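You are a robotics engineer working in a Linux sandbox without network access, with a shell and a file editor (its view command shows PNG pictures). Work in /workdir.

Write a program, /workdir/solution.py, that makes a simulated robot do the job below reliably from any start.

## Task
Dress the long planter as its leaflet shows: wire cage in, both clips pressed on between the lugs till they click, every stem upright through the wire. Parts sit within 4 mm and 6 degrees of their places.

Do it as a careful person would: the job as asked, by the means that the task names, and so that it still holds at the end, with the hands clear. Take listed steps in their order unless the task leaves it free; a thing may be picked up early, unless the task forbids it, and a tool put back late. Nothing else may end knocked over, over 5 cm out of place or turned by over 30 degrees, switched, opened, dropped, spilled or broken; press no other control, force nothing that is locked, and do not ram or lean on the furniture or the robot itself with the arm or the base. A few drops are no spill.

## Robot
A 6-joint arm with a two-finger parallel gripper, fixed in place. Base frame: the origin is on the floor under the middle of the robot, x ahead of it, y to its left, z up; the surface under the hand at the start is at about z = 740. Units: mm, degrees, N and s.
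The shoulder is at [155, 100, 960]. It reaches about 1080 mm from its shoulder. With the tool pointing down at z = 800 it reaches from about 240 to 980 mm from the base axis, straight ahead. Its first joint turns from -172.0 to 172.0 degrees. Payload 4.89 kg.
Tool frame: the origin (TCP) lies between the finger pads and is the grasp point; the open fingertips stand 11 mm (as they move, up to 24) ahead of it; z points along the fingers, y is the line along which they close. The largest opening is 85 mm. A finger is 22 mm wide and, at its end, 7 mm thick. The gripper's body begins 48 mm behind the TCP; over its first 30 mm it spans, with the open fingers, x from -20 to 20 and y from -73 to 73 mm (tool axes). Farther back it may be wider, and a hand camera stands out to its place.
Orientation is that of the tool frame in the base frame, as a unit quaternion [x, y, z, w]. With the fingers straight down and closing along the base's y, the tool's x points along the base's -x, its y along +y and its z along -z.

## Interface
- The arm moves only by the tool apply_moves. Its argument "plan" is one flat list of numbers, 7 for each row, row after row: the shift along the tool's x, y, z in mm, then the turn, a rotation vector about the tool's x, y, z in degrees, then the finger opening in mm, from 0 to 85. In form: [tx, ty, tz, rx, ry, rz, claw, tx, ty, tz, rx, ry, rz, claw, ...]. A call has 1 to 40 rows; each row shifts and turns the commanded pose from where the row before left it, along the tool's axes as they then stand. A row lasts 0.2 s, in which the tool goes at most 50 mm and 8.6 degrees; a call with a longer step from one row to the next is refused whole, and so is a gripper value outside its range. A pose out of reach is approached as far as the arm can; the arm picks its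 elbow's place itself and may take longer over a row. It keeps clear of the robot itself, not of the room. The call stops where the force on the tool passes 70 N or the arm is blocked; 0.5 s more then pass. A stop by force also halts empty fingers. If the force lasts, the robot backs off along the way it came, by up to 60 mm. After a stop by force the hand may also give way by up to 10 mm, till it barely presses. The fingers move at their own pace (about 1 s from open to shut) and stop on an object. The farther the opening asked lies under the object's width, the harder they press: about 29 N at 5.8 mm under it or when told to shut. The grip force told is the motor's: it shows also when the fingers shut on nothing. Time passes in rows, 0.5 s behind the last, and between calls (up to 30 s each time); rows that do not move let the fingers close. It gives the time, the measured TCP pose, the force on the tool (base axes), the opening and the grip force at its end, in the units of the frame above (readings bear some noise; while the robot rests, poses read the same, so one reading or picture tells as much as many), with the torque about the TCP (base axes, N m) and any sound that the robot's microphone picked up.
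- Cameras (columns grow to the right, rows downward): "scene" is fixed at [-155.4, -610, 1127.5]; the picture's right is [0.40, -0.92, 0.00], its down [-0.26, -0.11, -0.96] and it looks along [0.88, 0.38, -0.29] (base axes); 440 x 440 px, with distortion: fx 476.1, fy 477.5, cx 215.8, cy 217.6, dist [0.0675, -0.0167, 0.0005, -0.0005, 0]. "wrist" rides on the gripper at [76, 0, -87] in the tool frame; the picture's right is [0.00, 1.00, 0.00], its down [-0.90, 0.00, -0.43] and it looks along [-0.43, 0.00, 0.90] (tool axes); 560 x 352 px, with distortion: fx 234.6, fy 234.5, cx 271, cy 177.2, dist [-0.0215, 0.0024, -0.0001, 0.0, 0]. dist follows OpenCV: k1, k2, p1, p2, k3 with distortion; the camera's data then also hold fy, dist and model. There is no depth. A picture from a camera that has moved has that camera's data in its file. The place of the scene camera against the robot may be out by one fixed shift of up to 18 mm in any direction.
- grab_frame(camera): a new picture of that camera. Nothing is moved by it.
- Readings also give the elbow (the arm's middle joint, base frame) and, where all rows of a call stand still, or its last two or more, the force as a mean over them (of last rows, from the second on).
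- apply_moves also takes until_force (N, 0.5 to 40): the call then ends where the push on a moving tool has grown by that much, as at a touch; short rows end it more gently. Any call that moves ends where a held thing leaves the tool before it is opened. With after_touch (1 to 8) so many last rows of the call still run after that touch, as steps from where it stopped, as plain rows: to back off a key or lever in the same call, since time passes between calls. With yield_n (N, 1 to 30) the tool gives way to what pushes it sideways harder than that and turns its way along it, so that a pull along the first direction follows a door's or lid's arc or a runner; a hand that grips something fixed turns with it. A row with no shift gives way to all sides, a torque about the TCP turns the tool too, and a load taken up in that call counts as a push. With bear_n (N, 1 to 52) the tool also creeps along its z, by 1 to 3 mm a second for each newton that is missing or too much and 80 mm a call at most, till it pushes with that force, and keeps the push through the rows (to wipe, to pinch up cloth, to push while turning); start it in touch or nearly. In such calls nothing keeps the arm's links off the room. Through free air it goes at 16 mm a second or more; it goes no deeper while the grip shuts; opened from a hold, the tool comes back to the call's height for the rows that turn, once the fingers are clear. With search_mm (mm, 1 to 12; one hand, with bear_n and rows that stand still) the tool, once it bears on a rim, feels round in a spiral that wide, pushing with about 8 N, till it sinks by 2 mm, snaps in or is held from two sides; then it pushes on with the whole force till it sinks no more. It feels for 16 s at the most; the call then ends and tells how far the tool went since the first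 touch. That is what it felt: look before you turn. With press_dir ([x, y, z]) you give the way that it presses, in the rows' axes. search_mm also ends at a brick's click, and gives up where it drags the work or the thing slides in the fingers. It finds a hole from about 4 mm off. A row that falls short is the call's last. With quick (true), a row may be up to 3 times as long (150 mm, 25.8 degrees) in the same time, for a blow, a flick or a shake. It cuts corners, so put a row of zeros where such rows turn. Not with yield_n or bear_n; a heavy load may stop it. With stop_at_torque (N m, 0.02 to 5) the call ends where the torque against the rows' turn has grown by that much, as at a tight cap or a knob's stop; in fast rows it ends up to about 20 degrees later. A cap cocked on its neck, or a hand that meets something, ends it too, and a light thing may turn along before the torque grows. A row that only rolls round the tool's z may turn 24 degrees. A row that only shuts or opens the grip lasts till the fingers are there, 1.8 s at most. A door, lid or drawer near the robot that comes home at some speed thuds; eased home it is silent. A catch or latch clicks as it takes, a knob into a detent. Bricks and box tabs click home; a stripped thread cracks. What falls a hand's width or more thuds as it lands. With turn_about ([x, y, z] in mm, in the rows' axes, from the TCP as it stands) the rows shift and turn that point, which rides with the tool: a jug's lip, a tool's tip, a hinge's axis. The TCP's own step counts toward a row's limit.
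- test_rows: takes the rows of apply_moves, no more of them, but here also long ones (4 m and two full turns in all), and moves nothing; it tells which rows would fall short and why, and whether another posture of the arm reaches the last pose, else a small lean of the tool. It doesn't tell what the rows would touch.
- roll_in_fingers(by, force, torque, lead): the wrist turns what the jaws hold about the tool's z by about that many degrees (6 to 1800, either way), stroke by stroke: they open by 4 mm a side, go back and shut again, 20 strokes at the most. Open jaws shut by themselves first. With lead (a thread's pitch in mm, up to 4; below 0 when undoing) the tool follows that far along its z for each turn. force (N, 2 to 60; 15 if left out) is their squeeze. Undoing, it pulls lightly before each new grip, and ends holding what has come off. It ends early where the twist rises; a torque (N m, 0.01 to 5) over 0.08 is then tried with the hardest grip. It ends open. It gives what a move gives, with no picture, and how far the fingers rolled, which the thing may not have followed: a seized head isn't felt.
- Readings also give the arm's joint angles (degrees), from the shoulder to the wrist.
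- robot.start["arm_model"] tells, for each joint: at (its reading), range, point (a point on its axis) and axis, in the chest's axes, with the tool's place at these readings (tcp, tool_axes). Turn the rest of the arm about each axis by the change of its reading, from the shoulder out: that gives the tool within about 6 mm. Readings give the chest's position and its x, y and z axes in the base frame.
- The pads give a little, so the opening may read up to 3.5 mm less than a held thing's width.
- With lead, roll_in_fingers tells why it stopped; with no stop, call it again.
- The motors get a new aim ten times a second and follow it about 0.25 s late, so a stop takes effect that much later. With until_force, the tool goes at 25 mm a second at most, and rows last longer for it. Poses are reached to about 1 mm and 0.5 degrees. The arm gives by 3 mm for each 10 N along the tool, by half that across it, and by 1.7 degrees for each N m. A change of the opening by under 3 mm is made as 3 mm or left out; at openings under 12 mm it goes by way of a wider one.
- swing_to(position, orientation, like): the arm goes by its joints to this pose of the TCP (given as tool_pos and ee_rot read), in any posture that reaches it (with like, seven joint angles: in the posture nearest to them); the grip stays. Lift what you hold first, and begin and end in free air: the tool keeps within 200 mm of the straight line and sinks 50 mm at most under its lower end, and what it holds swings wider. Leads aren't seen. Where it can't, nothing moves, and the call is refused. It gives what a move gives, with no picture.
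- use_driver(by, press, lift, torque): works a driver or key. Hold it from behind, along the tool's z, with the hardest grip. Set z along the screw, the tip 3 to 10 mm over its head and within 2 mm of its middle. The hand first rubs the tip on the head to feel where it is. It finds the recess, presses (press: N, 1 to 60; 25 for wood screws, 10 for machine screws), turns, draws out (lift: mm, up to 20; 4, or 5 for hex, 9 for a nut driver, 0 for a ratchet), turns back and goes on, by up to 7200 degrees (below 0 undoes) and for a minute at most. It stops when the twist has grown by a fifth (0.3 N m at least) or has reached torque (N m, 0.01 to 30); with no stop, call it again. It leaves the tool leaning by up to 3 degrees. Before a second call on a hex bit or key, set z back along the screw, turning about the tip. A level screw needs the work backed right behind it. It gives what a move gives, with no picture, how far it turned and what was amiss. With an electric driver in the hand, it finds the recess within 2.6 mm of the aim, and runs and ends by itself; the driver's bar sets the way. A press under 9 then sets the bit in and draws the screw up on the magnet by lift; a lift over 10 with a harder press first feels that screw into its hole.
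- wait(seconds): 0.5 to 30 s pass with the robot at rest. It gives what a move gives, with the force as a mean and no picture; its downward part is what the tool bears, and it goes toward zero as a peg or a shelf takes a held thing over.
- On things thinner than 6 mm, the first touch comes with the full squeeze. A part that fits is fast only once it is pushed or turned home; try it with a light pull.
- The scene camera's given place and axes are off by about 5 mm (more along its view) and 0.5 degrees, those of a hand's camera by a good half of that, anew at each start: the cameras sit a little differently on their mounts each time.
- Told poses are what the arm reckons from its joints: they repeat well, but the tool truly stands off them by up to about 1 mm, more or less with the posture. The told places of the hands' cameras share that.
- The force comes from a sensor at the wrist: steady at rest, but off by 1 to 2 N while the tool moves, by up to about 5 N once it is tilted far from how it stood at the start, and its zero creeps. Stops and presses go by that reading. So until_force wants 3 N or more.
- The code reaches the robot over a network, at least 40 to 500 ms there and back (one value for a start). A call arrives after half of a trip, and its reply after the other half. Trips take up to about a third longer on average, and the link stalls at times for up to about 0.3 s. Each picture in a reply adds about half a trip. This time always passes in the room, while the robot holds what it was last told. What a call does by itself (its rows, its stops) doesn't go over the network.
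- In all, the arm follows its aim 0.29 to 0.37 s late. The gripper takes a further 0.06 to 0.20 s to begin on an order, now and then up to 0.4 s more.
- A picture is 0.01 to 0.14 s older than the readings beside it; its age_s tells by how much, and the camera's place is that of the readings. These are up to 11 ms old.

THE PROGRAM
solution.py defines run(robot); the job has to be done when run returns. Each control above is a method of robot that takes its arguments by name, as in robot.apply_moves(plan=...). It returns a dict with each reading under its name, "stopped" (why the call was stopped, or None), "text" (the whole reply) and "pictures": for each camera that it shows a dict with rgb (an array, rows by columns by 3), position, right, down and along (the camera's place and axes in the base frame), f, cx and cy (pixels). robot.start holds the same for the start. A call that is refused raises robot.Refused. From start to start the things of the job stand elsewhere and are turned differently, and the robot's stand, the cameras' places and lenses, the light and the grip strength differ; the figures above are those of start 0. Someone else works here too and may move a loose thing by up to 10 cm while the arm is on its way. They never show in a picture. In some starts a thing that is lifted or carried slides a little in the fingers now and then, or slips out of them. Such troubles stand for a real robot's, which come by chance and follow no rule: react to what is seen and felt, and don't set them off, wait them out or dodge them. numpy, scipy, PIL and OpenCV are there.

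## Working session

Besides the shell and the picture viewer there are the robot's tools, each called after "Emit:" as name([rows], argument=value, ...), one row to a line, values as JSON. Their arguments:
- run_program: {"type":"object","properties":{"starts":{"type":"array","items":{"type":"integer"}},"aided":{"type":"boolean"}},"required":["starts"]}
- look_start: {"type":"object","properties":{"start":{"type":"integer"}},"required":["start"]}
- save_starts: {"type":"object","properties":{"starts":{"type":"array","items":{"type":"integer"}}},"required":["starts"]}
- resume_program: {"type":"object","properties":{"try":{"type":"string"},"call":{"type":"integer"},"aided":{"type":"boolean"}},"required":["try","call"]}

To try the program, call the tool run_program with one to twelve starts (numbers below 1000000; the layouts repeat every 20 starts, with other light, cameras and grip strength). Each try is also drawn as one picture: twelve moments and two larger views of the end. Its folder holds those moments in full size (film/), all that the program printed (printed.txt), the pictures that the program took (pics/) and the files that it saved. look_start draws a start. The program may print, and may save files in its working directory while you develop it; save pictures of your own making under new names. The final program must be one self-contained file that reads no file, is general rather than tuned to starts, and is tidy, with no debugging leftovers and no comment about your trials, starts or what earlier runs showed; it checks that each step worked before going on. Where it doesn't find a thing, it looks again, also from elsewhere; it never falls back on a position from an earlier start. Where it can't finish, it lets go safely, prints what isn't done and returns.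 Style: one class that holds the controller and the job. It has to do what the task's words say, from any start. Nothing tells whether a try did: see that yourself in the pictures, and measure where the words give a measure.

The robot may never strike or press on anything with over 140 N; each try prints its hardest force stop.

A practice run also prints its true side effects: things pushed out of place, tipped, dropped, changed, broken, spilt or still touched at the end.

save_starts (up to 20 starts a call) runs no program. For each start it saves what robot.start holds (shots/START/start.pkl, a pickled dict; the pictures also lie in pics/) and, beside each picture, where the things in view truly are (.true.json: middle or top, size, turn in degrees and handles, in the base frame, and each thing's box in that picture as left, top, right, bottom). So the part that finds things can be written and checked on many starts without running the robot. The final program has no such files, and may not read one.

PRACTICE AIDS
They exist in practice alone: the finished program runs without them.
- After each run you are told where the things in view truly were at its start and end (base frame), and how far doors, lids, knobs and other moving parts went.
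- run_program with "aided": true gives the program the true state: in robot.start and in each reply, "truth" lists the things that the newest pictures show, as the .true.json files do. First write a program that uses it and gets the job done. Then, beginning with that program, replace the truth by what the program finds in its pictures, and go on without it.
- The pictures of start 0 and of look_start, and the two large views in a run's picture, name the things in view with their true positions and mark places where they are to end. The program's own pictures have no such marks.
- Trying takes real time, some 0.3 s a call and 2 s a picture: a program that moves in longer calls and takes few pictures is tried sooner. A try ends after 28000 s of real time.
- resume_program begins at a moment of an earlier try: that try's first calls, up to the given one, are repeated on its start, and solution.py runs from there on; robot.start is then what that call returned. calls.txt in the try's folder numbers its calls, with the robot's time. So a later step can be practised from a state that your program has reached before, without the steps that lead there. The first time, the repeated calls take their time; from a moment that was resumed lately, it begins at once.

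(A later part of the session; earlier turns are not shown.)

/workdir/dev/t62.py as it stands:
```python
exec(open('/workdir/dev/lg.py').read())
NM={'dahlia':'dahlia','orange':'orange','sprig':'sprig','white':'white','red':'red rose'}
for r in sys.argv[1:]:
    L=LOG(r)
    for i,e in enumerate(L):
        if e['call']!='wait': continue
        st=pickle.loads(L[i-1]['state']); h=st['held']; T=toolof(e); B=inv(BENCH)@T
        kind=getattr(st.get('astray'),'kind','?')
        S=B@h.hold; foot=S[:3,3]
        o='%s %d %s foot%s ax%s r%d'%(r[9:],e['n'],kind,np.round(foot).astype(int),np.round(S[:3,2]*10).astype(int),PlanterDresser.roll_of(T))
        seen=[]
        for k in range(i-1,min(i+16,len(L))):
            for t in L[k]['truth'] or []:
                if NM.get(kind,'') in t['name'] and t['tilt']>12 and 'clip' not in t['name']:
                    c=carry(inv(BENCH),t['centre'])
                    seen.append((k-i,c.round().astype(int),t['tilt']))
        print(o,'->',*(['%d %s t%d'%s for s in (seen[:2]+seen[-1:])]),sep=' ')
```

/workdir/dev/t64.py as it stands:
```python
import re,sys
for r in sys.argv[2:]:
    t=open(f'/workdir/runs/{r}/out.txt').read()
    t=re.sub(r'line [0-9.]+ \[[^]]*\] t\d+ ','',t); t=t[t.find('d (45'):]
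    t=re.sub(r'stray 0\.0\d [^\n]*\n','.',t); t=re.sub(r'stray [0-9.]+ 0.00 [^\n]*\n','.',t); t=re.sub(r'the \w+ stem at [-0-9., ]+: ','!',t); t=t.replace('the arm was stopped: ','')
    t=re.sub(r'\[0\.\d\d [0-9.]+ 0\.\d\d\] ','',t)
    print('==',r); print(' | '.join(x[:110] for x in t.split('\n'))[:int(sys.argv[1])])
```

```bash
cd /workdir; python3 dev/t64.py 1500 039_start0 039_start1 039_start2 039_start5 039_start6; 
```

```text
== 039_start0
d (45, 130) room 21  | DROP dahlia ferry at 4/25 [560. 444. 933.] !forced drop held | .......GIVE UP | o (45, 126) room 20  | DROP orange ferry at 13/22 [675. 338. 881.] !forced drop held | .stray 0.17 0.79 [867. 260. 741.] [-33.  94.   7.] | o (45, 126) room -6 gap 16.0 | !the fingers missed the stem | stray 0.19 0.74 [867. 260. 741.] [-33.  94.   7.] | o (65, 138) room -7 !the fallen stem has to be laid down first | .stray 0.46 0.93 [671. 182. 834.] [28. 94. 19.] | o (55, 130) room 20 slid -2.4 foot unseen room 18 0/0 [-1.8  0.3 58.7] !stopped in row 14: the held thing left | .stray 0.20 0.57 [755.  56. 741.] [-97.  21.  11.] | stray 0.13 0.06 [639.  81. 745.] [ -3.   1. 100.] | ...stray 0.20 0.56 [754.  56. 744.] [-98.  21.   7.] | .o (90, 45) room -7 !something is in the way of the stem | stray 0.21 0.51 [758.  56. 746.] [-98.  21.   6.] | ..stray 0.22 0.59 [760.  55. 743.] [-98.  21.   8.] | stray 0.23 0.56 [759.  55. 745.] [-97.  21.   7.] | stray 0.19 0.54 [757.  55. 746.] [-98.  21.   5.] | ...o (90, 45) room -7 !something is in the way of the stem | stray 0.24 0.51 [759.  55. 743.] [-97.  21.   9.] | CAP | 
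== 039_start1
d (45, 130) room 21 room 19 0/0 [ 0.2  0.7 -0.1] => d 2 [0.2 0.1] 4.0 -96 True | o (45, 126) room 20 room 11 0/4 [0.3 0.2 1. ] => o 4 [2.5 1. ] 5.2 -115 False | reset True 8 o (45, 126) room 8 [-0.1  0.3  0.4] => o 2 [-0.5 -1.4] 3.1 -87 True | o (45, 126) room 12  | DROP orange ferry at 31/33 [680. 256. 852.] !forced drop held | .stray 0.46 0.67 [801. 349. 829.] [-92. -38.   5.] | o (90, 45) room 7 !the fallen stem has to be laid down first | stray 0.37 0.96 [509. 285. 743.] [ 13. -99.   9.] | o (45, 126) room 4 slid -2.5 gauge 1.9 [-0.4  0. ] room 7 150/4 [ 0.4  0.3 -0.2] => o 4 [0.7 3.4] 6.4 -127 Fal | reset True 13 o (45, 126) room 18 [-0.8 -0.5  0.4] => o 2 [-0.5 -1.5] 2.5 -76 True | s (45, 124) room 20  | DROP sprig ferry at 2/36 [701. 428. 908.] !forced drop held | stray 0.14 0.50 [812. 531. 737.] [-38. -87.  32.] | ........s (80, 95) room 14 gap 0.0 | !the fingers missed the stem | stray 0.13 0.35 [810. 529. 740.] [-38. -87.  30.] | stray 0.13 0.59 [807. 530. 745.] [-26. -96.  11.] | s (95, 95) room 6 gap 0.0 | !the fingers missed the stem | stray 0.13 0.68 [804. 531. 743.] [-25. -96.  12.] | s (90, 70) room 4 !the fallen stem has to be laid down first | stray 0.22 0.97 [510. 287. 742.] [ 14. -99.   5.] | s (55, 128) room 2 !the fallen stem has to be laid down first | stray 0.22 0.97 [512. 285. 743.] [ 14. -99.   5.] | s (55, 128) room 2 slid -2.5 gauge 1.7 [ 0.1 -0.2] room 9 0/0 [ 0.1 -0.3  1. ] => s 2 [ 0.1 -1.1] 3.3 -97 True | s (35, 119) room 3 room 6 0/0 [ 0.7 -0.
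== 039_start2
d (45, 130) room 21 room 19 0/0 [0.1 0.1 0.6] => d 2 [-0.2 -2.2] 2.1 -103 True | o (45, 126) room 21 room 13 0/4 [-0.2  0.2  0.7] => o 2 [-0.3 -0.9] 2.4 -100 True | o (35, 114) room 6 room 6 180/4 [-0.  -0.8  1.4] => o 2 [ 0.5 -2.1] 2.4 -104 True | s (45, 124) room 21  | DROP sprig ferry at 29/33 [680. 152. 873.] !forced drop held | ..stray 0.22 0.12 [721. 117. 814.] [-78.  -3.  63.] | stray 0.12 0.38 [778. 115. 770.] [-83.   2.  55.] | ..s (35, 119) room -0 gap 16.0 | !the fingers missed the stem | stray 0.11 0.41 [766. 117. 758.] [-76.   0.  65.] | stray 0.11 0.37 [633. 131. 758.] [-10.  46.  88.] | stray 0.30 0.37 [638. 112. 886.] [ 31.   6. -95.] | s (130, 35) room 14 gap 0.0 | !the fingers missed the stem | stray 0.16 0.15 [694. 118. 732.] [-49.  -1.  87.] | ...stray 0.10 0.13 [626. 116. 825.] [ -7.  -5. 100.] | s (90, 25) room 11 gap 0.0 | !the fingers missed the stem | stray 0.12 0.60 [793. 118. 846.] [-100.   -1.   -8.] | .stray 0.12 0.51 [754. 117. 771.] [-62.  -0.  78.] | ...s (90, 25) room 8 gap 0.0 | !the fingers missed the stem | GIVE UP | s (45, 124) room 6  | DROP sprig ferry at 10/35 [766. 100. 858.] !forced drop held | stray 0.13 0.71 [660.  68. 752.] [99. 15. -2.] | s (80, 95) room -6 !something is in the way of the stem | stray 0.16 0.84 [674.  71. 753.] [99. 15. -4.] | s (80, 95) room -2 !the fallen stem has to be laid down first | CAP | 
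== 039_start5
d (45, 130) room 21  | DROP dahlia ferry at 9/19 [620. 306. 881.] !forced drop held | .stray 0.63 0.15 [665. 277. 953.] [ 10.  52. -85.] | ..stray 0.51 0.21 [665. 279. 950.] [ 10.  52. -85.] | .....d (130, 70) room 23 !the fallen stem has to be laid down first | .stray 0.41 0.26 [531. 314. 743.] [ 19. -97.  12.] | ..stray 0.38 0.22 [531. 314. 743.] [ 19. -97.  12.] | ..stray 0.42 0.25 [531. 314. 743.] [ 19. -97.  12.] | ..d (65, 144) room 8 slid -2.6 foot unseen room 81 0/0 find planter 0.86 2.0 | slid -0.2 foot unseen room 81 0/0 [-1.   1.1  0.9] => d 2 [-0.9  0.5] 4.0 -60 True | o (45, 126) room 20  | DROP orange ferry at 2/23 [635. 439. 900.] !forced drop held | .........GIVE UP | o (45, 126) room 15 CAP | 
== 039_start6
d (45, 130) room 20 room 19 0/0  | DROP dahlia lower_stem at 4/37 [684. 239. 830.] !forced drop held | .stray 0.52 0.25 [637. 224. 808.] [84. 34. 42.] | stray 0.57 0.43 [633. 223. 805.] [84. 34. 42.] | d (55, 138) room 26 slid -3.6 foot unseen room 115 0/0 [-0.9 -1.1  3.2] => d 4 [-1.  -3.7] 0.8 -75 False | reset True 18 d (45, 130) room 18 [-0.7  0.3  0.1] => d 2 [-0.4 -0.8] 3.4 -88 True | o (45, 126) room 20 room 12 0/4 [-0.6 -0.8  1.1] => o 2 [-0.7 -1.2] 3.1 -76 True | o (45, 126) room 15  | DROP orange ferry at 16/33 [683. 174. 965.] !forced drop held | .stray 0.61 0.28 [765. 118. 884.] [-56. -21. -80.] | o (90, 45) room 9 !the fallen stem has to be laid down first | stray 0.47 0.96 [499. 298. 743.] [   3. -100.    9.] | o (45, 126) room 8 slid 0.8 gauge 1.9 [-0.7  0.2] room 8 150/4 [ 0.7 -0.7  0. ] => o 2 [ 1.5 -1.7] 3.1 -122 Tr | s (45, 124) room 20  | DROP sprig ferry at 6/35 [694. 416. 935.] !forced drop held | stray 0.13 0.74 [773. 531. 743.] [  -1. -100.    1.] | s (90, 70) room -2 !the fallen stem has to be laid down first | stray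 0.26 1.00 [500. 301. 743.] [   2. -100.    5.] | s (45, 124) room 2 slid -0.4 gauge 1.8 [ 0.6 -0.8] room 9 0/0 [ 0.5 -0.5  0.3] => s 2 [-0.4 -0.2] 3.1 -86 True | s (35, 119) room 5 room 6 90/4 [-0.2 -0.3  1.3] => s 2 [-0.7 -2.2] 2.2 -77 True | w (45, 103) room 21 room 10 0/0 [-0.4  0.3 -0.3] => w 2 [0.5 0.2] 3.2 97 True | w (45, 103) room 21 room 3 270/8 [-0.   0.6  0.6] => w 2 [ 0.1 -0.9] 3.2 -89 True | w (45, 103) room 14 room 10 150/4 
```

```bash
cd /workdir; python3 dev/t62.py 039_start0 039_start1 039_start2 039_start5 039_start6 039_start7 039_start8 039_start13 039_start15 039_start19
```

```text
0 96 dahlia foot[560 444 933] ax[ 0  0 10] r-2 -> -1 [521 571 697] t19 0 [-128  752   13] t84 15 [-127  752   13] t84
0 196 orange foot[674 338 881] ax[ 0  0 10] r-28 -> -1 [837 339 750] t85 0 [837 339 750] t85 15 [837 339 750] t85
1 151 orange foot[679 256 852] ax[ 0  1 10] r-125 -> -1 [721 317 833] t88 0 [721 317 833] t88 15 [721 317 833] t88
1 243 sprig foot[701 428 908] ax[ 0  0 10] r-8 -> -1 [783 437 754] t90 0 [788 437 746] t87 15 [788 437 746] t87
1 464 white foot[745  76 876] ax[ 0  0 10] r-110 -> -1 [846 -69 747] t81 0 [846 -69 747] t81 6 [846 -69 747] t81
2 158 sprig foot[680 153 873] ax[ 0  0 10] r12 -> -1 [823 679 653] t132 0 [803 379  11] t86 15 [803 379  11] t86
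2 435 sprig foot[766 100 858] ax[ 0  0 10] r-12 -> -1 [803 379  11] t86 -1 [769  77 761] t92 15 [763  86 746] t87
5 100 dahlia foot[620 306 881] ax[ 0  0 10] r0 -> -1 [674 327 868] t148 0 [674 327 868] t148 15 [674 327 868] t148
5 359 orange foot[635 439 900] ax[ 0  0 10] r-27 -> -1 [656 532 748] t46 0 [656 532 748] t46 15 [656 532 748] t46
6 124 dahlia foot[684 239 830] ax[ 0  0 10] r0 -> -1 [713 255 845] t65 0 [713 255 845] t65 15 [713 255 845] t65
6 225 orange foot[682 174 965] ax[ 0  0 10] r-83 -> -1 [721  99 812] t139 0 [717  99 814] t143 15 [717  99 814] t143
6 302 sprig foot[694 416 935] ax[ 0  0 10] r17 -> -1 [771 435 746] t87 0 [771 435 746] t87 15 [771 435 746] t87
6 428 white foot[719 262 785] ax[ 0  1 10] r-118 -> -1 [716 260 822] t24 0 [716 260 822] t24 15 [716 260 821] t24
7 120 dahlia foot[615 377 910] ax[ 0  0 10] r-3 -> -1 [820 392 831] t149 0 [820 356 836] t167 15 [820 356 836] t167
7 248 orange foot[664 351 894] ax[ 0  0 10] r-24 -> -1 [694 457 793] t95 0 [699 455 795] t96 15 [699 455 795] t96
7 323 orange foot[678 195 850] ax[ 0  0 10] r29 -> -1 [680 213 901] t154 0 [680 213 901] t154 15 [684 191 893] t145
7 409 sprig foot[690 438 936] ax[ 0  0 10] r-20 -> -1 [717 448 800] t121 0 [734 458 790] t115 15 [734 458 790] t115
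8 108 dahlia foot[561 476 899] ax[ 0  0 10] r-8 -> -1 [556 647 130] t104 0 [890 752  14] t83 15 [890 752  14] t83
8 204 orange foot[680 173 851] ax[ 0  0 10] r42 -> -1 [779 275 792] t55 0 [779 275 792] t55 15 [779 275 792] t55
8 349 white foot[725 113 880] ax[ 1  0 10] r-112 -> -1 [754  17 802] t137 0 [709  49 812] t176 15 [709  49 812] t176
13 202 sprig foot[693 259 915] ax[ 0  0 10] r-1 -> -1 [693 250 852] t66 0 [693 250 852] t66 15 [693 250 852] t66
13 410 sprig foot[667 207 990] ax[ 0  0 10] r-11 -> -1 [693 250 852] t66 -1 [781 182 792] t120 15 [781 182 792] t120
15 96 dahlia foot[655 230 851] ax[ 0  0 10] r1 -> -1 [676 198 912] t158 0 [677 211 914] t166 15 [679 209 914] t166
15 145 orange foot[649 298 893] ax[ 0  0 10] r20 -> -1 [648 424 822] t77 0 [648 422 815] t72 15 [648 422 815] t72
15 289 sprig foot[661 140 895] ax[ 0  0 10] r28 -> -1 [681  97 832] t87 0 [681  97 832] t87 15 [681  97 832] t87
19 102 dahlia foot[654 222 788] ax[ 0  0 10] r1 -> -1 [672 221 832] t47 0 [672 221 832] t47 15 [672 221 832] t47
19 195 orange foot[637 118 892] ax[ 0  0 10] r-25 -> -1 [529  47 752] t84 0 [529  47 752] t84 15 [529  47 752] t84
19 343 white foot[694 154 883] ax[ 0  0 10] r-126 -> -1 [670  80 812] t175 0 [669  78 812] t176 15 [669  78 812] t176
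```

```bash
cd /workdir; python3 dev/t64.py 1700 039_start7 039_start8 039_start13 039_start15 039_start19; 
```

```text
== 039_start7
d (45, 130) room 21  | DROP dahlia ferry at 8/22 [616. 378. 910.] !forced drop held | stray 0.46 0.37 [834. 364. 916.] [-19. -11. -98.] | d (130, 35) room 11 !the fallen stem has to be laid down first | .........GIVE UP | o (45, 126) room 21  | DROP orange ferry at 9/17 [664. 352. 894.] !forced drop held | .stray 0.30 0.82 [734. 532. 807.] [-41. -90. -15.] | o (90, 25) room 9 !the fallen stem has to be laid down first | stray 0.34 0.97 [519. 295. 742.] [   3. -100.    8.] | o (55, 130) room 7 slid -0.7 gauge 1.9 [0.6 0. ] room 20 0/0 [ 0.2 -0.2  0.5] => o 2 [-1.  -0.6] 3.3 -77 True | o (45, 126) room 19  | DROP orange ferry at 15/16 [678. 195. 850.] !forced drop held | .stray 0.36 0.49 [654. 152. 964.] [ 34.  47. -81.] | o (95, 95) room 16 !the fallen stem has to be laid down first | stray 0.33 0.96 [518. 293. 742.] [   2. -100.    8.] | o (65, 138) room 7 slid -1.7 foot unseen room 80 0/0 find planter 0.79 0.4 | slid -0.3 foot unseen room 79 0/0 [-0.1  2.1  1.2] => o 2 [-0.5  0.4] 4.2 -87 True | s (45, 124) room 20  | DROP sprig ferry at 4/15 [689. 438. 936.] !forced drop held | stray 0.11 0.76 [652. 497. 828.] [ 80. -40. -44.] | s (130, 35) room 15 !the fallen stem has to be laid down first | .stray 0.21 1.00 [507. 337. 742.] [-26. -96.   6.] | s (45, 124) room 2 CAP | 
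== 039_start8
d (45, 130) room 21  | DROP dahlia ferry at 1/25 [561. 476. 899.] !forced drop held | ......GIVE UP | o (45, 126) room 20  | DROP orange ferry at 23/24 [680. 173. 851.] !forced drop held | .stray 0.11 0.69 [845. 278. 743.] [-81.  -3.  59.] | ..o (45, 126) room 7 slid -3.9 gauge 0.8 [0.3 1. ] room 20 0/0 [ 0.1 -0.1  0.3] => o 2 [-0.4 -1.1] 3.5 -167 Tr | o (45, 126) room 10 room 20 0/0 [1.6 0.2 1.9] => o 2 [-0.9 -2.4] 1.8 -75 True | s (45, 124) room 21 room 9 0/0 [0.5 0.3 0.7] => s 2 [ 0.6 -0.7] 3.1 -91 True | s (35, 119) room 4 room 6 0/0 [-0.7  0.9  1. ] => s 2 [-1.  -1.5] 2.9 -58 True | w (45, 103) room 20  | DROP white ferry at 4/12 [725. 113. 880.] !forced drop held | ....stray 0.32 0.26 [705.  47. 886.] [   7.    4. -100.] | ..w (130, 35) room 12 !the fallen stem has to be laid down first | .stray 0.26 0.80 [499. 376. 743.] [  1. -99.  11.] | w (45, 103) room 7 CAP | 
== 039_start13
d (45, 130) room 21 room 19 0/0 [ 0.1 -0.9 -0.4] => d 2 [-0.1 -1.8] 2.4 -93 True | o (45, 126) room 21 room 8 0/4 [-0.3 -0.  -0.3] => o 2 [0.9 1. ] 4.8 -100 True | o (35, 114) room 12 room 8 150/4 [ 1.3 -0.4  1. ] => o 2 [-0.  -1.2] 2.8 -95 True | s (45, 124) room 21  | DROP sprig ferry at 15/33 [693. 259. 915.] !forced drop held | .stray 0.13 0.25 [599. 174. 939.] [  8. -37. -93.] | stray 0.13 0.22 [599. 195. 929.] [  9. -53. -85.] | .stray 0.12 0.35 [600. 305. 893.] [  8. -47. -88.] | ..stray 0.11 0.50 [695. 168. 892.] [ 12.  -8. -99.] | .s (130, 35) room 10 gap 0.0 | !the fingers missed the stem | .stray 0.12 0.26 [616.  95. 764.] [-9. 53. 84.] | ....stray 0.12 0.18 [602. 177. 910.] [  8. -49. -87.] | ..GIVE UP | s (35, 119) room 4  | DROP sprig ferry at 18/32 [667. 207. 990.] !forced drop held | .stray 0.11 0.24 [602. 161. 903.] [  9. -34. -94.] | ...CAP | 
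== 039_start15
d (45, 130) room 23  | DROP dahlia ferry at 18/21 [655. 230. 851.] !forced drop held | .stray 0.27 0.28 [664. 197. 971.] [ 22.  18. -96.] | .!the arm fell short of a pose | o (45, 126) room 21  | DROP orange ferry at 10/20 [649. 298. 893.] !forced drop held | .stray 0.46 0.06 [666. 268. 980.] [ 18. -15. -97.] | ..stray 0.40 0.62 [613. 497. 789.] [ 42. -85.  31.] | o (90, 45) room 7 !the fallen stem has to be laid down first | stray 0.46 0.88 [501. 299. 787.] [ 17. -97. -18.] | o (45, 126) room 11 slid -0.7 gauge 2.2 [ 1.3 -1.5] room 20 0/0 [0.9 0.8 0.1] => o 4 [2.5 2.3] 5.9 -110 False | reset True 20 o (45, 126) room 20 [ 0.9 -0.7  0.4] => o 2 [-0.6 -2.4] 2.1 -81 True | o (45, 126) room 11 room 20 0/0 [-0.4  0.3  0.2] => o 2 [-1.1 -1.7] 2.8 -167 True | s (45, 124) room 21  | DROP sprig ferry at 27/32 [661. 141. 895.] !forced drop held | .stray 0.27 1.00 [635.  16. 828.] [47. 88.  5.] | s (60, 70) room 11 !the fallen stem has to be laid down first | .stray 0.55 0.72 [590. 288. 831.] [-54. -64. -55.] | s (55, 128) room 5 slid -36.0 foot unseen room 9 0/0 [ 0.8  2.7 99.8] slid -4.1 foot unseen room 8 0/0 [-0.6   | stray 0.43 0.44 [512. 268. 764.] [-12. -99.  -4.] | s (45, 124) room 10 gap 8.8 | !the fingers missed the stem | stray 0.42 0.43 [489. 272. 765.] [   5. -100.   -5.] | s (55, 128) room 10 slid -24.0 foot unseen room 8 0/0 [ 0.4  0.9 98.6] slid -0.1 foot unseen room 8 0/0 [-0.8  | stray 0.46 0.46 [512. 276. 764.] [  -8. -100.    0.] | s (55, 128) room 18 CAP | 
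== 039_start19
d (45, 130) room 21 room 19 0/0  | DROP dahlia lower_stem at 20/38 [654. 222. 788.] !forced drop held | .stray 0.48 0.93 [597. 231. 761.] [ 72. -10.  69.] | d (45, 130) room 19 !stopped in row 8: the held thing left the tool; the commanded pose is now the measured on | stray 0.44 0.49 [601. 235. 793.] [ 87. -24.  42.] | d (45, 130) room 19 slid -0.6 gauge 1.9 [1.3 0.5] room 19 0/0 [0.5 0.6 0.2] => d 2 [-0.7 -1.3] 2.3 -94 True | o (45, 126) room 21 room 10 0/4 [-0.3 -0.6  0.1] => o 2 [-0.8 -1.4] 2.8 -74 True | o (45, 126) room 17  | DROP orange ferry at 12/33 [637. 119. 892.] !forced drop held | ....stray 0.28 0.68 [443.  33. 742.] [98. 15. 12.] | o (80, 95) room 2 !the fallen stem has to be laid down first | stray 0.36 0.96 [498. 286. 742.] [ -4. -99.   9.] | o (55, 130) room 7 slid -0.1 gauge 2.2 [0.3 1. ] room 5 120/4 [-1.3  0.6  0.2] => o 2 [-1.8 -0.8] 3.5 -65 True | s (45, 124) room 20 room 9 0/0 [1.  0.  0.6] => s 2 [-1.5 -1.4] 2.8 -81 True | s (35, 119) room 3 room 6 0/0 [0.5 0.5 0.7] => s 2 [-0.2 -1.3] 3.5 -11 True | w (45, 103) room 20  | DROP white ferry at 5/13 [694. 154. 882.] !forced drop held | .stray 0.48 0.64 [670.  74. 764.] [ -2.   7. 100.] | w (45, 103) room 21 room 10 0/0 [  0.4  -1.4 102.9] slid -29.8 gauge 1.5 [-5.5  1. ] room 10 0/0 [ 0.5 -0.9 83 | stray 0.34 0.78 [493. 138. 743.] [ 4. 99. 11.] | w (55, 110) room 8 slid -0.7 gauge 1.2 [-0.2 -1.2] room 14 0/0 [0.1 0.7 1. ] => w 2 [-0.9  1.1] 2.4 57 True | w (45, 103) room 22 !stopped in row 6: the held thing left the tool; the commanded pose is now the measured on | CAP | 
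```

```bash
cd /workdir; cat src/55_stray.py src/60_plan.py
```

```text
    # ------------------------------------------------------------------ finding a fallen stem

    def unexplained(self, view, points):
        """Whether the picture shows these points, and no known stem before or behind them."""
        if "free" not in view.layers:
            view.layers["free"] = np.ones(view.log.shape[:2], np.uint8)
            for stem in self.stems:
                head = np.array(HEADS[stem.kind])
                heights = np.arange(0, head[-1, 0], 2.0)
                pixels, scale = self.project(view, carry(stem.pose, heights[:, None] * UP))
                for pixel, radius in zip(pixels, scale[:, 0] * (np.interp(heights, *head.T, left=STEM_RADIUS) + 2)):
                    cv2.circle(view.layers["free"], pixel.round().astype(int).tolist(), int(radius) + 1, 0, -1)
        pixels = self.project(view, points)[0]
        free = ndimage.map_coordinates(view.layers["free"], np.moveaxis(pixels[..., ::-1], -1, 0), order=0)
        return free * self.in_sight(view, pixels)

    def agreed(self, views, points, ratings):
        """How well the pictures agree that a thing is at these points, given each one's ratings."""
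        seen = np.array([self.unexplained(view, points) for view in views])
        return ((np.sqrt(ratings) * seen).sum(0) / np.maximum(seen.sum(0), 0.7 * len(views))) ** 2

    def among_wires(self, points):
        return (np.abs(carry(inv(self.cage), points)) < (*PLANTER_HALF, CAGE_DECKS[1] + 6)).all(-1)

    def stray_rating(self, views, points, tangents, blur):
        """How well an unknown shaft shows at these points. What runs level through the cage is its wire."""
        wire = self.among_wires(points) & (np.abs(tangents[..., 2]) < 0.4)
        return ~wire * self.agreed(views, points, [self.shaft_rating(view, points, tangents, blur) for view in views])

    def stray_lines(self, views, middle):
        """The poses of the best few pieces of shaft round `middle` that belong to no known stem."""
        y = carry(inv(BENCH), middle)[1]
        grid = np.mgrid[BENCH_X[0] - 20:BENCH_X[1]:4, y - 150:y + 150:4, BENCH_Z + 3:BENCH_Z + 150:5]
        grid = carry(BENCH, np.moveaxis(grid, 0, -1))
        greens = [self.sample(view, "shaft", 1.0, pixels) - self.sample(view, "shaft", 4.0, pixels)
                  for view, pixels in ((view, self.project(view, grid)[0]) for view in views)]
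        votes = self.agreed(views, grid, np.tanh(4 * np.maximum(greens, 0))) * ~self.among_wires(grid)
        peaks = (votes == ndimage.maximum_filter(votes, 5)) & (votes > 0.01)
        axes = np.array([heading(yaw) * np.cos(rise) + UP * np.sin(rise) for rise in np.radians(np.arange(0, 89, 4))
                         for yaw in np.arange(0, 360, 4 / np.cos(rise))])
        lines = []
        for seed in grid[peaks][np.argsort(-votes[peaks])][:40]:
            points = seed + axes[:, None] * np.arange(-64, 65, 8)[:, None]
            ratings = self.stray_rating(views, points, axes[:, None], 1.2) * (points[..., 2] > BENCH_Z)
            ratings = ndimage.uniform_filter1d(np.sqrt(ratings), 11, mode="constant") ** 2
            axis, step = np.unravel_index(ratings.argmax(), ratings.shape)
            lines.append((ratings.max(), standing(points[axis, step], axes[axis], 0)))
        best = []
        for score, line in sorted(lines, key=lambda item: -item[0]):
            if score > 0.05 and all(np.hypot(*(inv(other) @ line)[:2, 3]) > 20 for other in best):
                best.append(line)
                print("line %.2f" % score, carry(inv(BENCH), line[:3, 3]).round(), "t%d" % tilt(line), end=" ")  # debug
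        return best[:3]

    def along_line(self, views, line, kind):
        """The likeliest pose of a stem of this kind on a line, and how well its shaft and its head show."""
        bare, (height, radius) = HEADS[kind][0][0], widest(kind)
        options = []
        for way in (line, line @ nudge([0, 0, 0, 180, 0, 0])):
            heights = np.arange(-bare - 20, bare, 1.0)
            profile = self.stray_rating(views, carry(way, heights[:, None] * UP), way[:3, 2], 1.0)
            for foot in range(20, bare + 21):
                stem = way @ pose(UP * heights[foot])
                shaft, beyond = profile[foot:foot + bare - 4].mean(), profile[foot - 20:foot].mean()
                head = np.mean([self.head_rating(view, stem, kind) or 0 for view in views])
                underside = carry(stem, UP * height)[2] - 0.6 * radius * np.hypot(*stem[:2, 2])
                sunk = max(BENCH_Z - underside, BENCH_Z - 8 - stem[2, 3], 0)
                end = profile[foot:foot + 20].mean() - beyond
                worth = (shaft + 0.3 * end) / (profile.max() + 0.05) + 0.4 * head - 0.05 * sunk
                options.append((worth, stem, shaft, head))
        return max(options, key=lambda option: option[0])[1:]

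    def measure_stray(self, kind, line):
        """Looks closely at a piece of shaft. Gives how well it shows as a stem of this kind, and that stem's pose."""
        views = []
        for roll, slant in ((-80, 30), (0, -5), (0, 35), (80, 30)):
            tool = self.viewpoint(line[:3, 3], BENCH_HEADING + roll, slant)
            if self.in_reach(tool) and self.clearance(tool, self.hand_points(85), []) > 20:
                self.travel(tool)
                views.append(self.snap())
        heights = np.arange(-40, 41, 2.0)
        for blurs in ((3.0, 2.0, 1.0), (1.0,)):
            seen = np.array([self.unexplained(view, carry(line, heights[:, None] * UP)) for view in views])
            line = self.fit_shaft(views, line, heights, seen, blurs)[0]
            stem, shaft, head = self.along_line(views, line, kind)
            half = HEADS[kind][0][0] / 2
            line, heights = stem @ pose(UP * half), np.arange(3 - half, half - 5, 2.0)
        print("stray %.2f %.2f" % (shaft, head), carry(inv(BENCH), stem[:3, 3]).round(), (stem[:3, 2] @ BENCH[:3, :3] * 100).round())  # debug
        return shaft * head * (1.8 if kind == "sprig" else 1.0), stem

    def sweep_bench(self, near):
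        """Pieces of unknown shafts, from one part of the bench after another, first near a point."""
        middles = [carry(BENCH, (np.mean(BENCH_X) - 30, np.mean(BENCH_Y) + y, BENCH_Z + 40)) for y in (-200, 0, 200)]
        for middle in sorted(middles, key=lambda middle: np.linalg.norm(middle - near)):
            views = [self.look(middle, BENCH_HEADING + roll, slant, 400)
                     for roll, slant in ((-80, 25), (-25, 5), (25, 25), (80, 20))]
            yield from self.stray_lines(views, middle)

    def find_stray(self, kind, near, expected):
        """The pose of a fallen stem of this kind, on the expected lines or anywhere on the bench, or None."""
        best, best_score = None, 0.06
        for line in itertools.chain(expected, self.sweep_bench(near)):
            score, stem = self.measure_stray(kind, line)
            if score > best_score:
                best, best_score = stem, score
            if score > 0.135:
                break
        return best

    # ------------------------------------------------------------------ choosing grasps

    def grip_point(self):
        """Where a shaft is held, in the tool frame: near the pads' corner, so that they stay short of the mesh."""
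        return np.array([GRIP_ACROSS, 0, self.fingertip(STEM_WIDTH) - GRIP_DEPTH])

    def hold_for(self, slant, height):
        """A held stem's pose in the tool frame. Its x points to the side on which the hand is."""
        return pose(self.grip_point(), turn((0, slant, 0)) @ turn((180, 0, 0))) @ pose(-UP * height)

    def ways(self, stages, hold, side):
        """Tool poses from a grip out into the open: with the stem passing through its stages, and without it."""
        carrying = [standing(stage[:3, 3], stage[:3, 2], side) @ inv(hold) for stage in stages]
        back = BACK_OFF / np.hypot(*hold[:2, 2])
        leaving = [shifted(carrying[0] @ pose(-UP * back * part), UP * rise) for part, rise in RETREAT]
        return ([self.pulled_in(tool, stage[:3, 3], stage[:3, 2]) for tool, stage in zip(carrying, stages)],
                [self.pulled_in(tool, stages[0][:3, 3], stages[0][:3, 2]) for tool in leaving])

    def approach(self, stages, hold, blocks):
        """The ways to and from a stem that leave the hand most room."""
        shut, parted = self.hand_points(STEM_WIDTH), self.hand_points(PARTED)

        def worth(room, tool):
            return min(room, 10) + 0.1 * min(room, 20) - abs(self.roll_of(tool)) / 150

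        def roughly(side):
            tool = standing(stages[0][:3, 3], stages[0][:3, 2], side) @ inv(hold)
            swept = np.vstack([parted, parted - UP * BACK_OFF])
            return worth(self.clearance(tool, swept, blocks), tool) if self.in_reach(tool) else -99.0

        def fully(side):
            carrying, leaving = self.ways(stages, hold, side)
            if any(tool is None for tool in carrying + leaving):
                return SimpleNamespace(worth=-99.0, room=-99.0)
            room = min([self.clearance(tool, shut, blocks) for tool in carrying]
                       + [self.clearance(tool, parted, blocks) for tool in leaving])
            return SimpleNamespace(worth=worth(room, carrying[0]), room=room, side=side,
                                   carrying=carrying, leaving=leaving)

        sides = sorted(range(0, 360, 10), key=roughly)[-3:]
        sides = [max(range(side - 6, side + 7, 2), key=roughly) for side in sides]
        return max(map(fully, set(sides)), key=lambda way: way.worth)

    def way_for(self, stages, hold, without=None):
        way = self.approach(stages, hold, self.obstacles(without))
        if way.room < -12:
            raise RuntimeError("there is no room for the hand")
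        return way

    def in_cell(self, cell, towards, foot, lean, rise=0.0):
        """A stem's pose in a cell, `rise` over the floor, its foot shifted and its shaft leaning one way."""
        return self.cage @ standing(np.array([*cell, rise]) + heading(towards) * foot, leaning(towards, lean), towards)

    def at_rest(self, cell, lean=REST_LEAN):
        """The far row rests away from the robot and the others towards it, which leaves most room between them."""
        return self.in_cell(cell, 90 if cell[1] > 0 else -90, REST_FOOT, lean)

    def passing_lean(self, kind, cell):
        """The bearing and the lean that keep a stem's head clearest of the planted heads as it goes in."""
        height, radius = widest(kind)
        heads = [(carry(inv(self.cage) @ stem.pose, UP * widest(stem.kind)[0]), widest(stem.kind)[1])
                 for stem in self.stems if stem.cell not in (None, cell) and widest(stem.kind)[0] >= height]

        def cost(option):
            slope = heading(option[0])[:2] * np.tan(np.radians(option[1]))
            gaps = [np.linalg.norm(cell + slope * (at[2] - CAGE_DECKS[1]) - at[:2]) - radius - other
                    for at, other in heads]
            return sum(max(6 - gap, 0) ** 2 for gap in gaps) + 0.5 * option[1]

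        return min(itertools.product(range(0, 360, 30), (0, 4, 8)), key=cost)

    def settling(self, cell):
        """A stem's stages from its rest up to where its foot is over the lower deck."""
        return [self.at_rest(cell), self.in_cell(cell, 0, 0, 0, 15)]

    def let_in(self, kind, cell):
        """A stem's stages from its rest up: upright till its foot is over the lower deck, then leaning."""
        towards, lean = self.passing_lean(kind, cell)
        stages = self.settling(cell)
        for rise in (17, 45, 73, 90):
            foot = -max(CAGE_DECKS[1] - rise, 0) * np.tan(np.radians(lean))
            stages.append(self.in_cell(cell, towards, foot, lean, rise))
        return stages

    def threaded(self, stem):
        """Whether a stem's foot is under the upper deck."""
        return self.over_planter(stem.pose[:3, 3]) and (inv(self.cage) @ stem.pose)[2, 3] < CAGE_DECKS[1] - 5

    def cell_of(self, stem):
        """The cell of the upper deck through which a planted stem goes."""
        return nearest_cell(carry(inv(self.cage) @ stem.pose, UP * CAGE_DECKS[1]))

    def eased(self, stem):
        """A planted stem's stages from where it stands till it hangs upright, its foot over the lower deck."""
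        cell = self.cell_of(stem)
        astray = np.linalg.norm((inv(self.cage) @ stem.pose)[:2, 3] - cell) > 8
        return [stem.pose, *([stem.pose @ pose(UP * 14)] if astray else []), self.settling(cell)[1]]

    def drawn_out(self, stem):
        """A stem's stages from where it stands up into the open."""
        if stem.cell:
            return self.eased(stem) + self.let_in(stem.kind, self.cell_of(stem))[2:]
        way = stem.pose[:3, 2] if self.threaded(stem) or tilt(stem.pose) < 9 else UP
        return [shifted(stem.pose, way * rise) for rise in (0, 45, 90)]

    def choose(self, stems, grasps, *routes):
        """The stem and the grasp that leave most room on these routes, and those rooms. A route gives stages."""
        options = []
        for rank, grasp in enumerate(grasps):
            hold = self.hold_for(*grasp)
            for stem in stems:
                rooms = [self.approach(route(stem), hold, self.obstacles(stem)).room for route in routes]
                worth = min(*rooms, 7) + 0.02 * np.minimum(rooms, 20).sum() - 0.3 * rank - 5 * stem.missed.count(grasp)
                options.append((worth, stem, grasp, rooms))
        return max(options, key=lambda option: option[0])[1:]
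```

```bash
cd /workdir; cat src/20_arm.py; diff src_037/80_plant.py src/80_plant.py; diff src_037/20_arm.py src/20_arm.py
```

```text
    def __init__(self, robot):
        self.robot = robot
        self.clicks = self.reaches = self.searches = 0
        self.absorb(robot.start)
        self.aim, self.opening = self.tool, 85.0
        self.held = self.astray = self.dropped = None
        self.mount_error = np.eye(4)
        self.wires = self.cage_wires()
        self.planter = self.cage = self.spare = None
        self.clipped, self.stems, self.stands = [], [], []

    # ------------------------------------------------------------------ the arm

    def absorb(self, reply):
        self.reply = reply
        self.tool = pose(reply["tool_pos"], Rotation.from_quat(reply["ee_rot"]).as_matrix())
        self.gap = reply["finger_gap"]
        self.clicks += "snap" in reply["text"]

    def attempt(self, goals, pace, **options):
        """Leads the tool through the poses, `pace` mm a row. Tells why it was stopped, or None."""
        path = [self.aim]
        for goal in goals:
            start = path[-1]
            shift, swing = (goal - start)[:3, 3], rotation_vector(start[:3, :3].T @ goal[:3, :3])
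            count = int(max(np.linalg.norm(shift) / pace, np.linalg.norm(swing) / min(8, pace / 2.5))) + 1
            path += [pose(start[:3, 3] + shift * part, start[:3, :3] @ turn(swing * part))
                     for part in np.arange(1, count + 1) / count]
        steps = [inv(a) @ b for a, b in zip(path, path[1:])]
        rows = [[*step[:3, 3], *rotation_vector(step[:3, :3]), self.opening] for step in steps]
        for first in range(0, len(rows), 40):
            self.absorb(self.robot.apply_moves(plan=np.ravel(rows[first:first + 40]).tolist(), **options))
            if self.reply["stopped"]:
                self.aim = self.tool
                return self.reply["stopped"]
            if distance(self.tool, path[min(first + 40, len(rows))]) > max(8, options.get("until_force", 0)):
                self.aim = self.tool
                raise RuntimeError("the arm fell short of a pose")
        # Rows count from the arm's own aim, which is not told. The pose reached scatters round it.
        miss = inv(path[-1]) @ self.tool
        miss = np.r_[miss[:3, 3], rotation_vector(miss[:3, :3])]
        self.aim = path[-1] @ nudge(0.35 * miss) if np.linalg.norm(miss) < 3 else self.tool
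        return None

    def move(self, *goals, pace=45.0):
        stopped = self.attempt(goals, pace)
        if stopped:
            raise RuntimeError(f"the arm was stopped: {stopped}")

    def feel(self, goals, pace, force):
        """Moves till the push has grown by `force`. Tells whether something was met."""
        stopped = self.attempt(goals, pace, until_force=force)
        if stopped and "held" in stopped:
            raise RuntimeError(f"the arm was stopped: {stopped}")
        return bool(stopped)

    def grip(self, opening):
        self.opening = float(opening)
        self.absorb(self.robot.apply_moves(plan=[0.0] * 6 + [self.opening]))
        if opening > 0:
            self.held = None

    @staticmethod
    def roll_of(tool):
        """How far the hand is turned about the vertical from facing the bench."""
        return wrap(bearing(np.cross(tool[:3, 1], UP)) - BENCH_HEADING)

    def pulled_in(self, tool, pivot, axis):
        """The pose, turned about a line by no more than it takes to bring it within reach, or None."""
        for angle in sorted(np.arange(-40, 41, 2), key=abs):
            turned = pose(pivot, turn(unit(axis) * angle)) @ pose(-pivot) @ tool
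            if self.in_reach(turned):
                return turned
        return None

    def bulk(self):
        """Points on the hand and on what it holds, in the tool frame."""
        load = [carry(self.held.hold, self.held.points)] if self.held else []
        return np.vstack([self.hand_points(round(self.gap)), *load])

    def lifted(self, tool, lift):
        """The pose, lifted and then leaning about its lowest point by what it takes to be within reach."""
        tool = shifted(tool, UP * lift)
        points, wrist = carry(tool, self.bulk()), self.wrist(tool)[0][0]
        lowest = points[points[:, 2].argmin()]
        nearer = self.pulled_in(tool, lowest, np.cross(wrist - lowest, SHOULDER - wrist))
        return tool if nearer is None else nearer

    def raised(self, tool):
        """The pose, lifted as far as needed for the hand and its load to pass over all that stands."""
        return self.lifted(tool, max(0.0, SAFE_Z - carry(tool, self.bulk())[:, 2].min()))

    def between(self, start, end, shift, angle):
        """Poses on the line between two, at most this far apart. The wrist turns the way that its range allows."""
        rolls = self.roll_of(start), self.roll_of(end)
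        first, last = turn(-UP * rolls[0]) @ start[:3, :3], turn(-UP * rolls[1]) @ end[:3, :3]
        swing = rotation_vector(first.T @ last)
        count = int(max(np.ptp(rolls) / angle, np.linalg.norm(swing) / angle, distance(start, end) / shift)) + 1
        return [pose(start[:3, 3] + part * (end - start)[:3, 3],
                     turn(UP * np.interp(part, (0, 1), rolls)) @ first @ turn(swing * part))
                for part in np.arange(count + 1) / count]

    def travel(self, goal):
        """Goes up, across and down to a pose."""
        self.move(*map(self.raised, self.between(self.raised(self.tool), self.raised(goal), 130, 21)), goal)

    def ferry(self, *goals):
        """Carries the held thing by way of the poses, no higher than it has to be, so that it cannot fall far."""
        points, blocks = self.bulk(), self.obstacles()

        def lift_for(tool):
            rooms = []
            for lift in range(0, 250, 12):
                rooms.append(self.clearance(self.lifted(tool, lift), points, blocks))
                if rooms[-1] > CARRY_ROOM:
                    return lift
            return 12 * np.argmax(np.array(rooms) > max(rooms) - 1)

        legs = [self.between(start, end, 24, 7.5) for start, end in zip((self.tool, *goals), goals)]
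        path = [tool for leg in legs for tool in leg[:-1]] + [goals[-1]]
        lifts = ndimage.maximum_filter1d([lift_for(tool) for tool in path], 3)
        self.move(*map(self.lifted, path, lifts), goals[-1], pace=25)

    # ------------------------------------------------------------------ room for the hand

    @staticmethod
    def fingertip(gap):
        return np.interp(gap, (0, 36, 48, 85), (24, 21.5, 20.5, 11))

    @functools.cache
    def hand_points(self, gap):
        """Points on the fingers, the gripper, the camera and the wrist, in the tool frame."""
        tip, pad = self.fingertip(gap), gap / 2
        out, back = np.interp(gap, (0, 37, 85), (62, 67, 69)), np.interp(gap, (0, 37, 85), (-64, -73, -87))
        finger = [(tip, -11, 11, pad, pad + 7), (tip - 12, -11, 11, pad, pad + 10), (tip - 36, -11, 11, pad, pad + 12),
                  (tip - 45, -14, 14, pad, pad + 30), (back + 4, -14, 14, 30, out), (back - 6, -14, 14, 30, out)]
        link = [(tip - 40, -20, 20, pad, pad + 14), (-78, -20, 20, 0, 22)]
        body = [(-78, -32, 32, 0, 40), (-100, -37, 37, 0, 38), (-200, -40, 40, 0, 40), (-300, -45, 45, 0, 45)]
        camera = [(-84, 37, 96, 0, 14), (-116, 37, 96, 0, 14)]
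        plug = [(-80, -54, -31, 0, 20), (-125, -54, -31, 0, 20)]
        points = []
        for sections, spacing in ((finger, 6), (link, 12), (body, 24), (camera, 16), (plug, 15)):
            sections = np.array(sections, float)
            for z in np.linspace(sections[0, 0], sections[-1, 0], round(np.ptp(sections[:, 0]) / spacing) + 1):
                x0, x1, y0, y1 = (np.interp(-z, -sections[:, 0], column) for column in sections.T[1:])
                points += [(x, side * y, z)
                           for x in np.linspace(x0, x1, 4) for y in np.linspace(y0, y1, 3) for side in (1, -1)]
        return np.array(points)

    @staticmethod
    def wrist(tool):
        """The middles of the two wrist joints before the last, how far the arm stretches and the last joint's angle."""
        out = carry(tool, -WRIST_BEHIND * UP) - SHOULDER
        aside = heading(bearing(out) + np.degrees(np.arccos(min(WRIST_ASIDE / np.hypot(*out[:2]), 1))))
        link = unit(np.cross(aside, tool[:3, 2]))
        second = out + WRIST_LINK * link
        first = second - WRIST_ASIDE * aside
        return np.array([first, second]) + SHOULDER, np.linalg.norm(first), bearing(link @ tool[:3, :3])

    def in_reach(self, tool):
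        """Whether the arm can get there, with its last joint turned the short way from facing the bench."""
        (first, second), stretch, joint = self.wrist(tool)
        turns_there = abs(joint) < ROLL_RANGE and abs(joint - self.roll_of(tool)) < 90
        meets_body = outside(np.hypot(*first[:2]) - BODY_RADIUS, first[2] - BODY_TOP) < BODY_ROOM
        meets_forearm = unit(first - second) @ tool[:3, 2] > 0.83 and abs(joint) < 100
        return ARM_STRETCH[0] < stretch < ARM_STRETCH[1] and turns_there and not (meets_body or meets_forearm)

    def obstacles(self, without=None):
        """Upright blocks round all that stands on the bench, as rows of: top's middle, yaw, half sizes, rounding."""
        blocks = list(self.stands)
        for stem in self.stems:
            if stem is not without:
                firm = 0.7 if stem.kind == "sprig" else 1.0
                blocks += [(*carry(stem.pose, UP * height), 0, 0, 0, firm * radius)
                           for height, radius in HEADS[stem.kind] if height >= widest(stem.kind)[0]]
        parts = [(0, 0, PLANTER_FLOOR + CAGE_DECKS[1] + 1, *CAGE_HALF)]
        for side in (1, -1):
            parts += [(0, side * PLANTER_HALF[1], PLANTER_RIM, PLANTER_HALF[0], 2),
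                      (side * PLANTER_HALF[0], 0, PLANTER_RIM, 2, PLANTER_HALF[1]),
                      (side * HANDLE_X, 0, PLANTER_FLOOR + HANDLE_TOP + 1, 1.5, 13)]
        for side in self.clipped:
            parts += [(side * CLIP_X, 0, CLIP_SEAT + CLIP_BAR, *CLIP_HALF[::-1]),
                      (side * CLIP_X, 0, CLIP_SEAT + CLIP_BLOCK, 7, 14)]
        yaw = np.radians(bearing(self.planter[:3, 0]))
        # Brushing the planter harms less than brushing a stem, so its parts are taken a little smaller.
        return np.array(blocks + [(*carry(self.planter, part[:3]) - 3 * UP, yaw, *part[3:], 0) for part in parts])

    def clearance(self, tool, points, blocks):
        """The least distance from the wrist and from points in the tool frame to the blocks and the furniture."""
        points = np.vstack([carry(tool, points)] + [joint + 60 * AROUND for joint in self.wrist(tool)[0]])
        x, y, z = carry(inv(BENCH), points).T
        slope = np.radians(EASEL_SLOPE)
        easel = np.max([EASEL_LIP[0] - x, EASEL_Y[0] - y, y - EASEL_Y[1],
                        (z - EASEL_LIP[1]) * np.cos(slope) - (x - EASEL_LIP[0]) * np.sin(slope)], 0)
        side_table = np.max([SIDE_TABLE_CORNER[0] - x, y - SIDE_TABLE_CORNER[1], z - SIDE_TABLE_CORNER[2]], 0)
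        least = min(easel.min() - 2, side_table.min() - 8, z.min() - BENCH_Z)
        for *top, yaw, long, short, rounding in blocks:
            reach = long + short + rounding + 20
            near = points[(z < top[2] + 20) & (np.abs(points[:, 0] - top[0]) < reach)] - top
            if len(near):
                along = np.abs(near[:, 0] * np.cos(yaw) + near[:, 1] * np.sin(yaw)) - long
                across = np.abs(near[:, 1] * np.cos(yaw) - near[:, 0] * np.sin(yaw)) - short
                least = min(least, outside(outside(along, across) - rounding, near[:, 2]).min())
        return least

22c22
<         """Takes the stands to lie round the feet of the stems at either end."""
---
>         """Takes the stands to lie round the feet of the stems that wait at either end."""
24c24,25
<             feet = [stem.pose[:2, 3] for stem in self.stems if end * (inv(self.planter) @ stem.pose)[0, 3] > 0]
---
>             feet = [stem.pose[:2, 3] for stem in self.stems
>                     if not stem.cell and end * (inv(self.planter) @ stem.pose)[0, 3] > 0]
43,47c44,48
<         near, stem.cell = self.tool[:3, 3], None
<         lying = stem.pose is not None and tilt(stem.pose) > 9
<         close_by = stem.pose is not None and np.hypot(*(stem.pose[:3, 3] - near)[:2]) < 90
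<         if lying or not close_by or self.over_planter(stem.pose[:3, 3]) or not self.measure_stem(stem):
<             stem.pose = self.find_stray(stem.kind, near, [stem.pose @ pose(UP * 60)] if lying else [])
---
>         near, last, stem.cell = self.tool[:3, 3], stem.pose, None
>         if last is not None and (tilt(last) > 9 or self.over_planter(last[:3, 3])):
>             stem.pose = self.find_stray(stem.kind, near, [last @ pose(UP * 70)])
>         elif last is None or np.hypot(*(last[:3, 3] - near)[:2]) > 90 or not self.measure_stem(stem):
>             stem.pose = self.find_stray(stem.kind, near, [])
74c75
<             _, grasp, _ = self.choose([stem], RESCUE_GRASPS + GRASPS[stem.kind], self.drawn_out)
---
>             _, grasp, _ = self.choose([stem], GRASPS[stem.kind] + RESCUE_GRASPS, self.drawn_out)
90a92
>             hold[1, 3] = 0.0
116,118c118,121
<         """The held stem's pose on the free spot. It leans along the bench, so that it stays on it if it falls."""
<         inward = np.copysign(1, BENCH[:3, 1] @ (self.spare - self.tool @ self.held.hold)[:3, 3])
<         for roll, depth in itertools.product(inward * np.array([75, -75, 45, -45, 0]), (25, 5, -15)):
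---
>         """The held stem's pose on the free spot. It leans along the bench, not towards its edge."""
>         points, blocks = self.bulk(), self.obstacles()
>         rolls = sorted((75, -75, 45, -45), key=lambda roll: abs(roll - self.roll_of(self.tool)))
>         for roll, depth in itertools.product(rolls, (35, 15, -5, -25)):
120,121c123,124
<             foot = self.spare[:3, 3] + BENCH[:3, 0] * depth - BENCH[:3, 1] * 70 * np.sign(roll)
<             stem = standing(foot, leaning(facing, CARRY_LEAN), facing + 180)
---
>             foot = self.spare[:3, 3] + BENCH[:3, 0] * depth - heading(facing) * 50
>             stem = standing(foot, leaning(facing, GAUGE_LEAN), facing + 180)
123c126,127
<             if self.in_reach(tool) and self.clearance(tool, self.hand_points(STEM_WIDTH), self.obstacles()) > 18:
---
>             aloft = carry(tool, points)[:, 2] > BENCH_Z + 20
>             if self.in_reach(tool) and self.clearance(tool, points[aloft], blocks) > 18:
127,134d130
<     def carry_to(self, stem):
<         """Carries the held stem out to the front of the bench and along it to this pose, leaning that way early on."""
<         foot = (self.tool @ self.held.hold)[:3, 3]
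<         front = shifted(stem, BENCH[:3, 1] * np.clip(BENCH[:3, 1] @ (foot - stem[:3, 3]), -100, 100))
<         roll = 0.7 * self.roll_of(self.tool) + 0.3 * self.roll_of(self.bring(stem))
<         early = standing(0.7 * foot + 0.3 * front[:3, 3], stem[:3, 2], BENCH_HEADING + roll + 180)
<         self.ferry(*map(self.bring, (early, front, stem)))
< 
138,139c134,135
<         self.carry_to(spot @ pose(UP * (MOST_SLIDE + 8)))
<         if not any(self.feel([self.bring(spot @ pose(UP * rise))], pace, 3) for rise, pace in ((4, 1.2), (-20, 0.6))):
---
>         self.ferry(self.bring(spot @ pose(UP * (MOST_SLIDE + 8))))
>         if not any(self.feel([self.bring(spot @ pose(UP * rise))], pace, 3) for rise, pace in ((4, 1.2), (-25, 0.6))):
142,143c138,139
<         print("slid %.1f" % ((BENCH_Z + FOOT_EDGE - touched[2, 3]) / touched[2, 2]), end=" ")  # debug
<         self.held.hold = self.held.hold @ pose(UP * (BENCH_Z + FOOT_EDGE - touched[2, 3]) / touched[2, 2])
---
>         print("slid %.1f" % ((BENCH_Z - touched[2, 3]) / touched[2, 2]), end=" ")  # debug
>         self.held.hold = self.held.hold @ pose(UP * (BENCH_Z - touched[2, 3]) / touched[2, 2])
189,191c185,189
<         """Brings the held stem into its cell."""
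<         for tries in range(3):
<             self.gauge_stem()
---
>         """Brings the held stem into its cell. It is gauged first if it had fallen, or if it did not go in."""
>         doubtful = tilt(stem.pose) > 9
>         for tries in range(4):
>             if doubtful:
>                 self.gauge_stem()
199a198,199
>             else:
>                 doubtful = True
```

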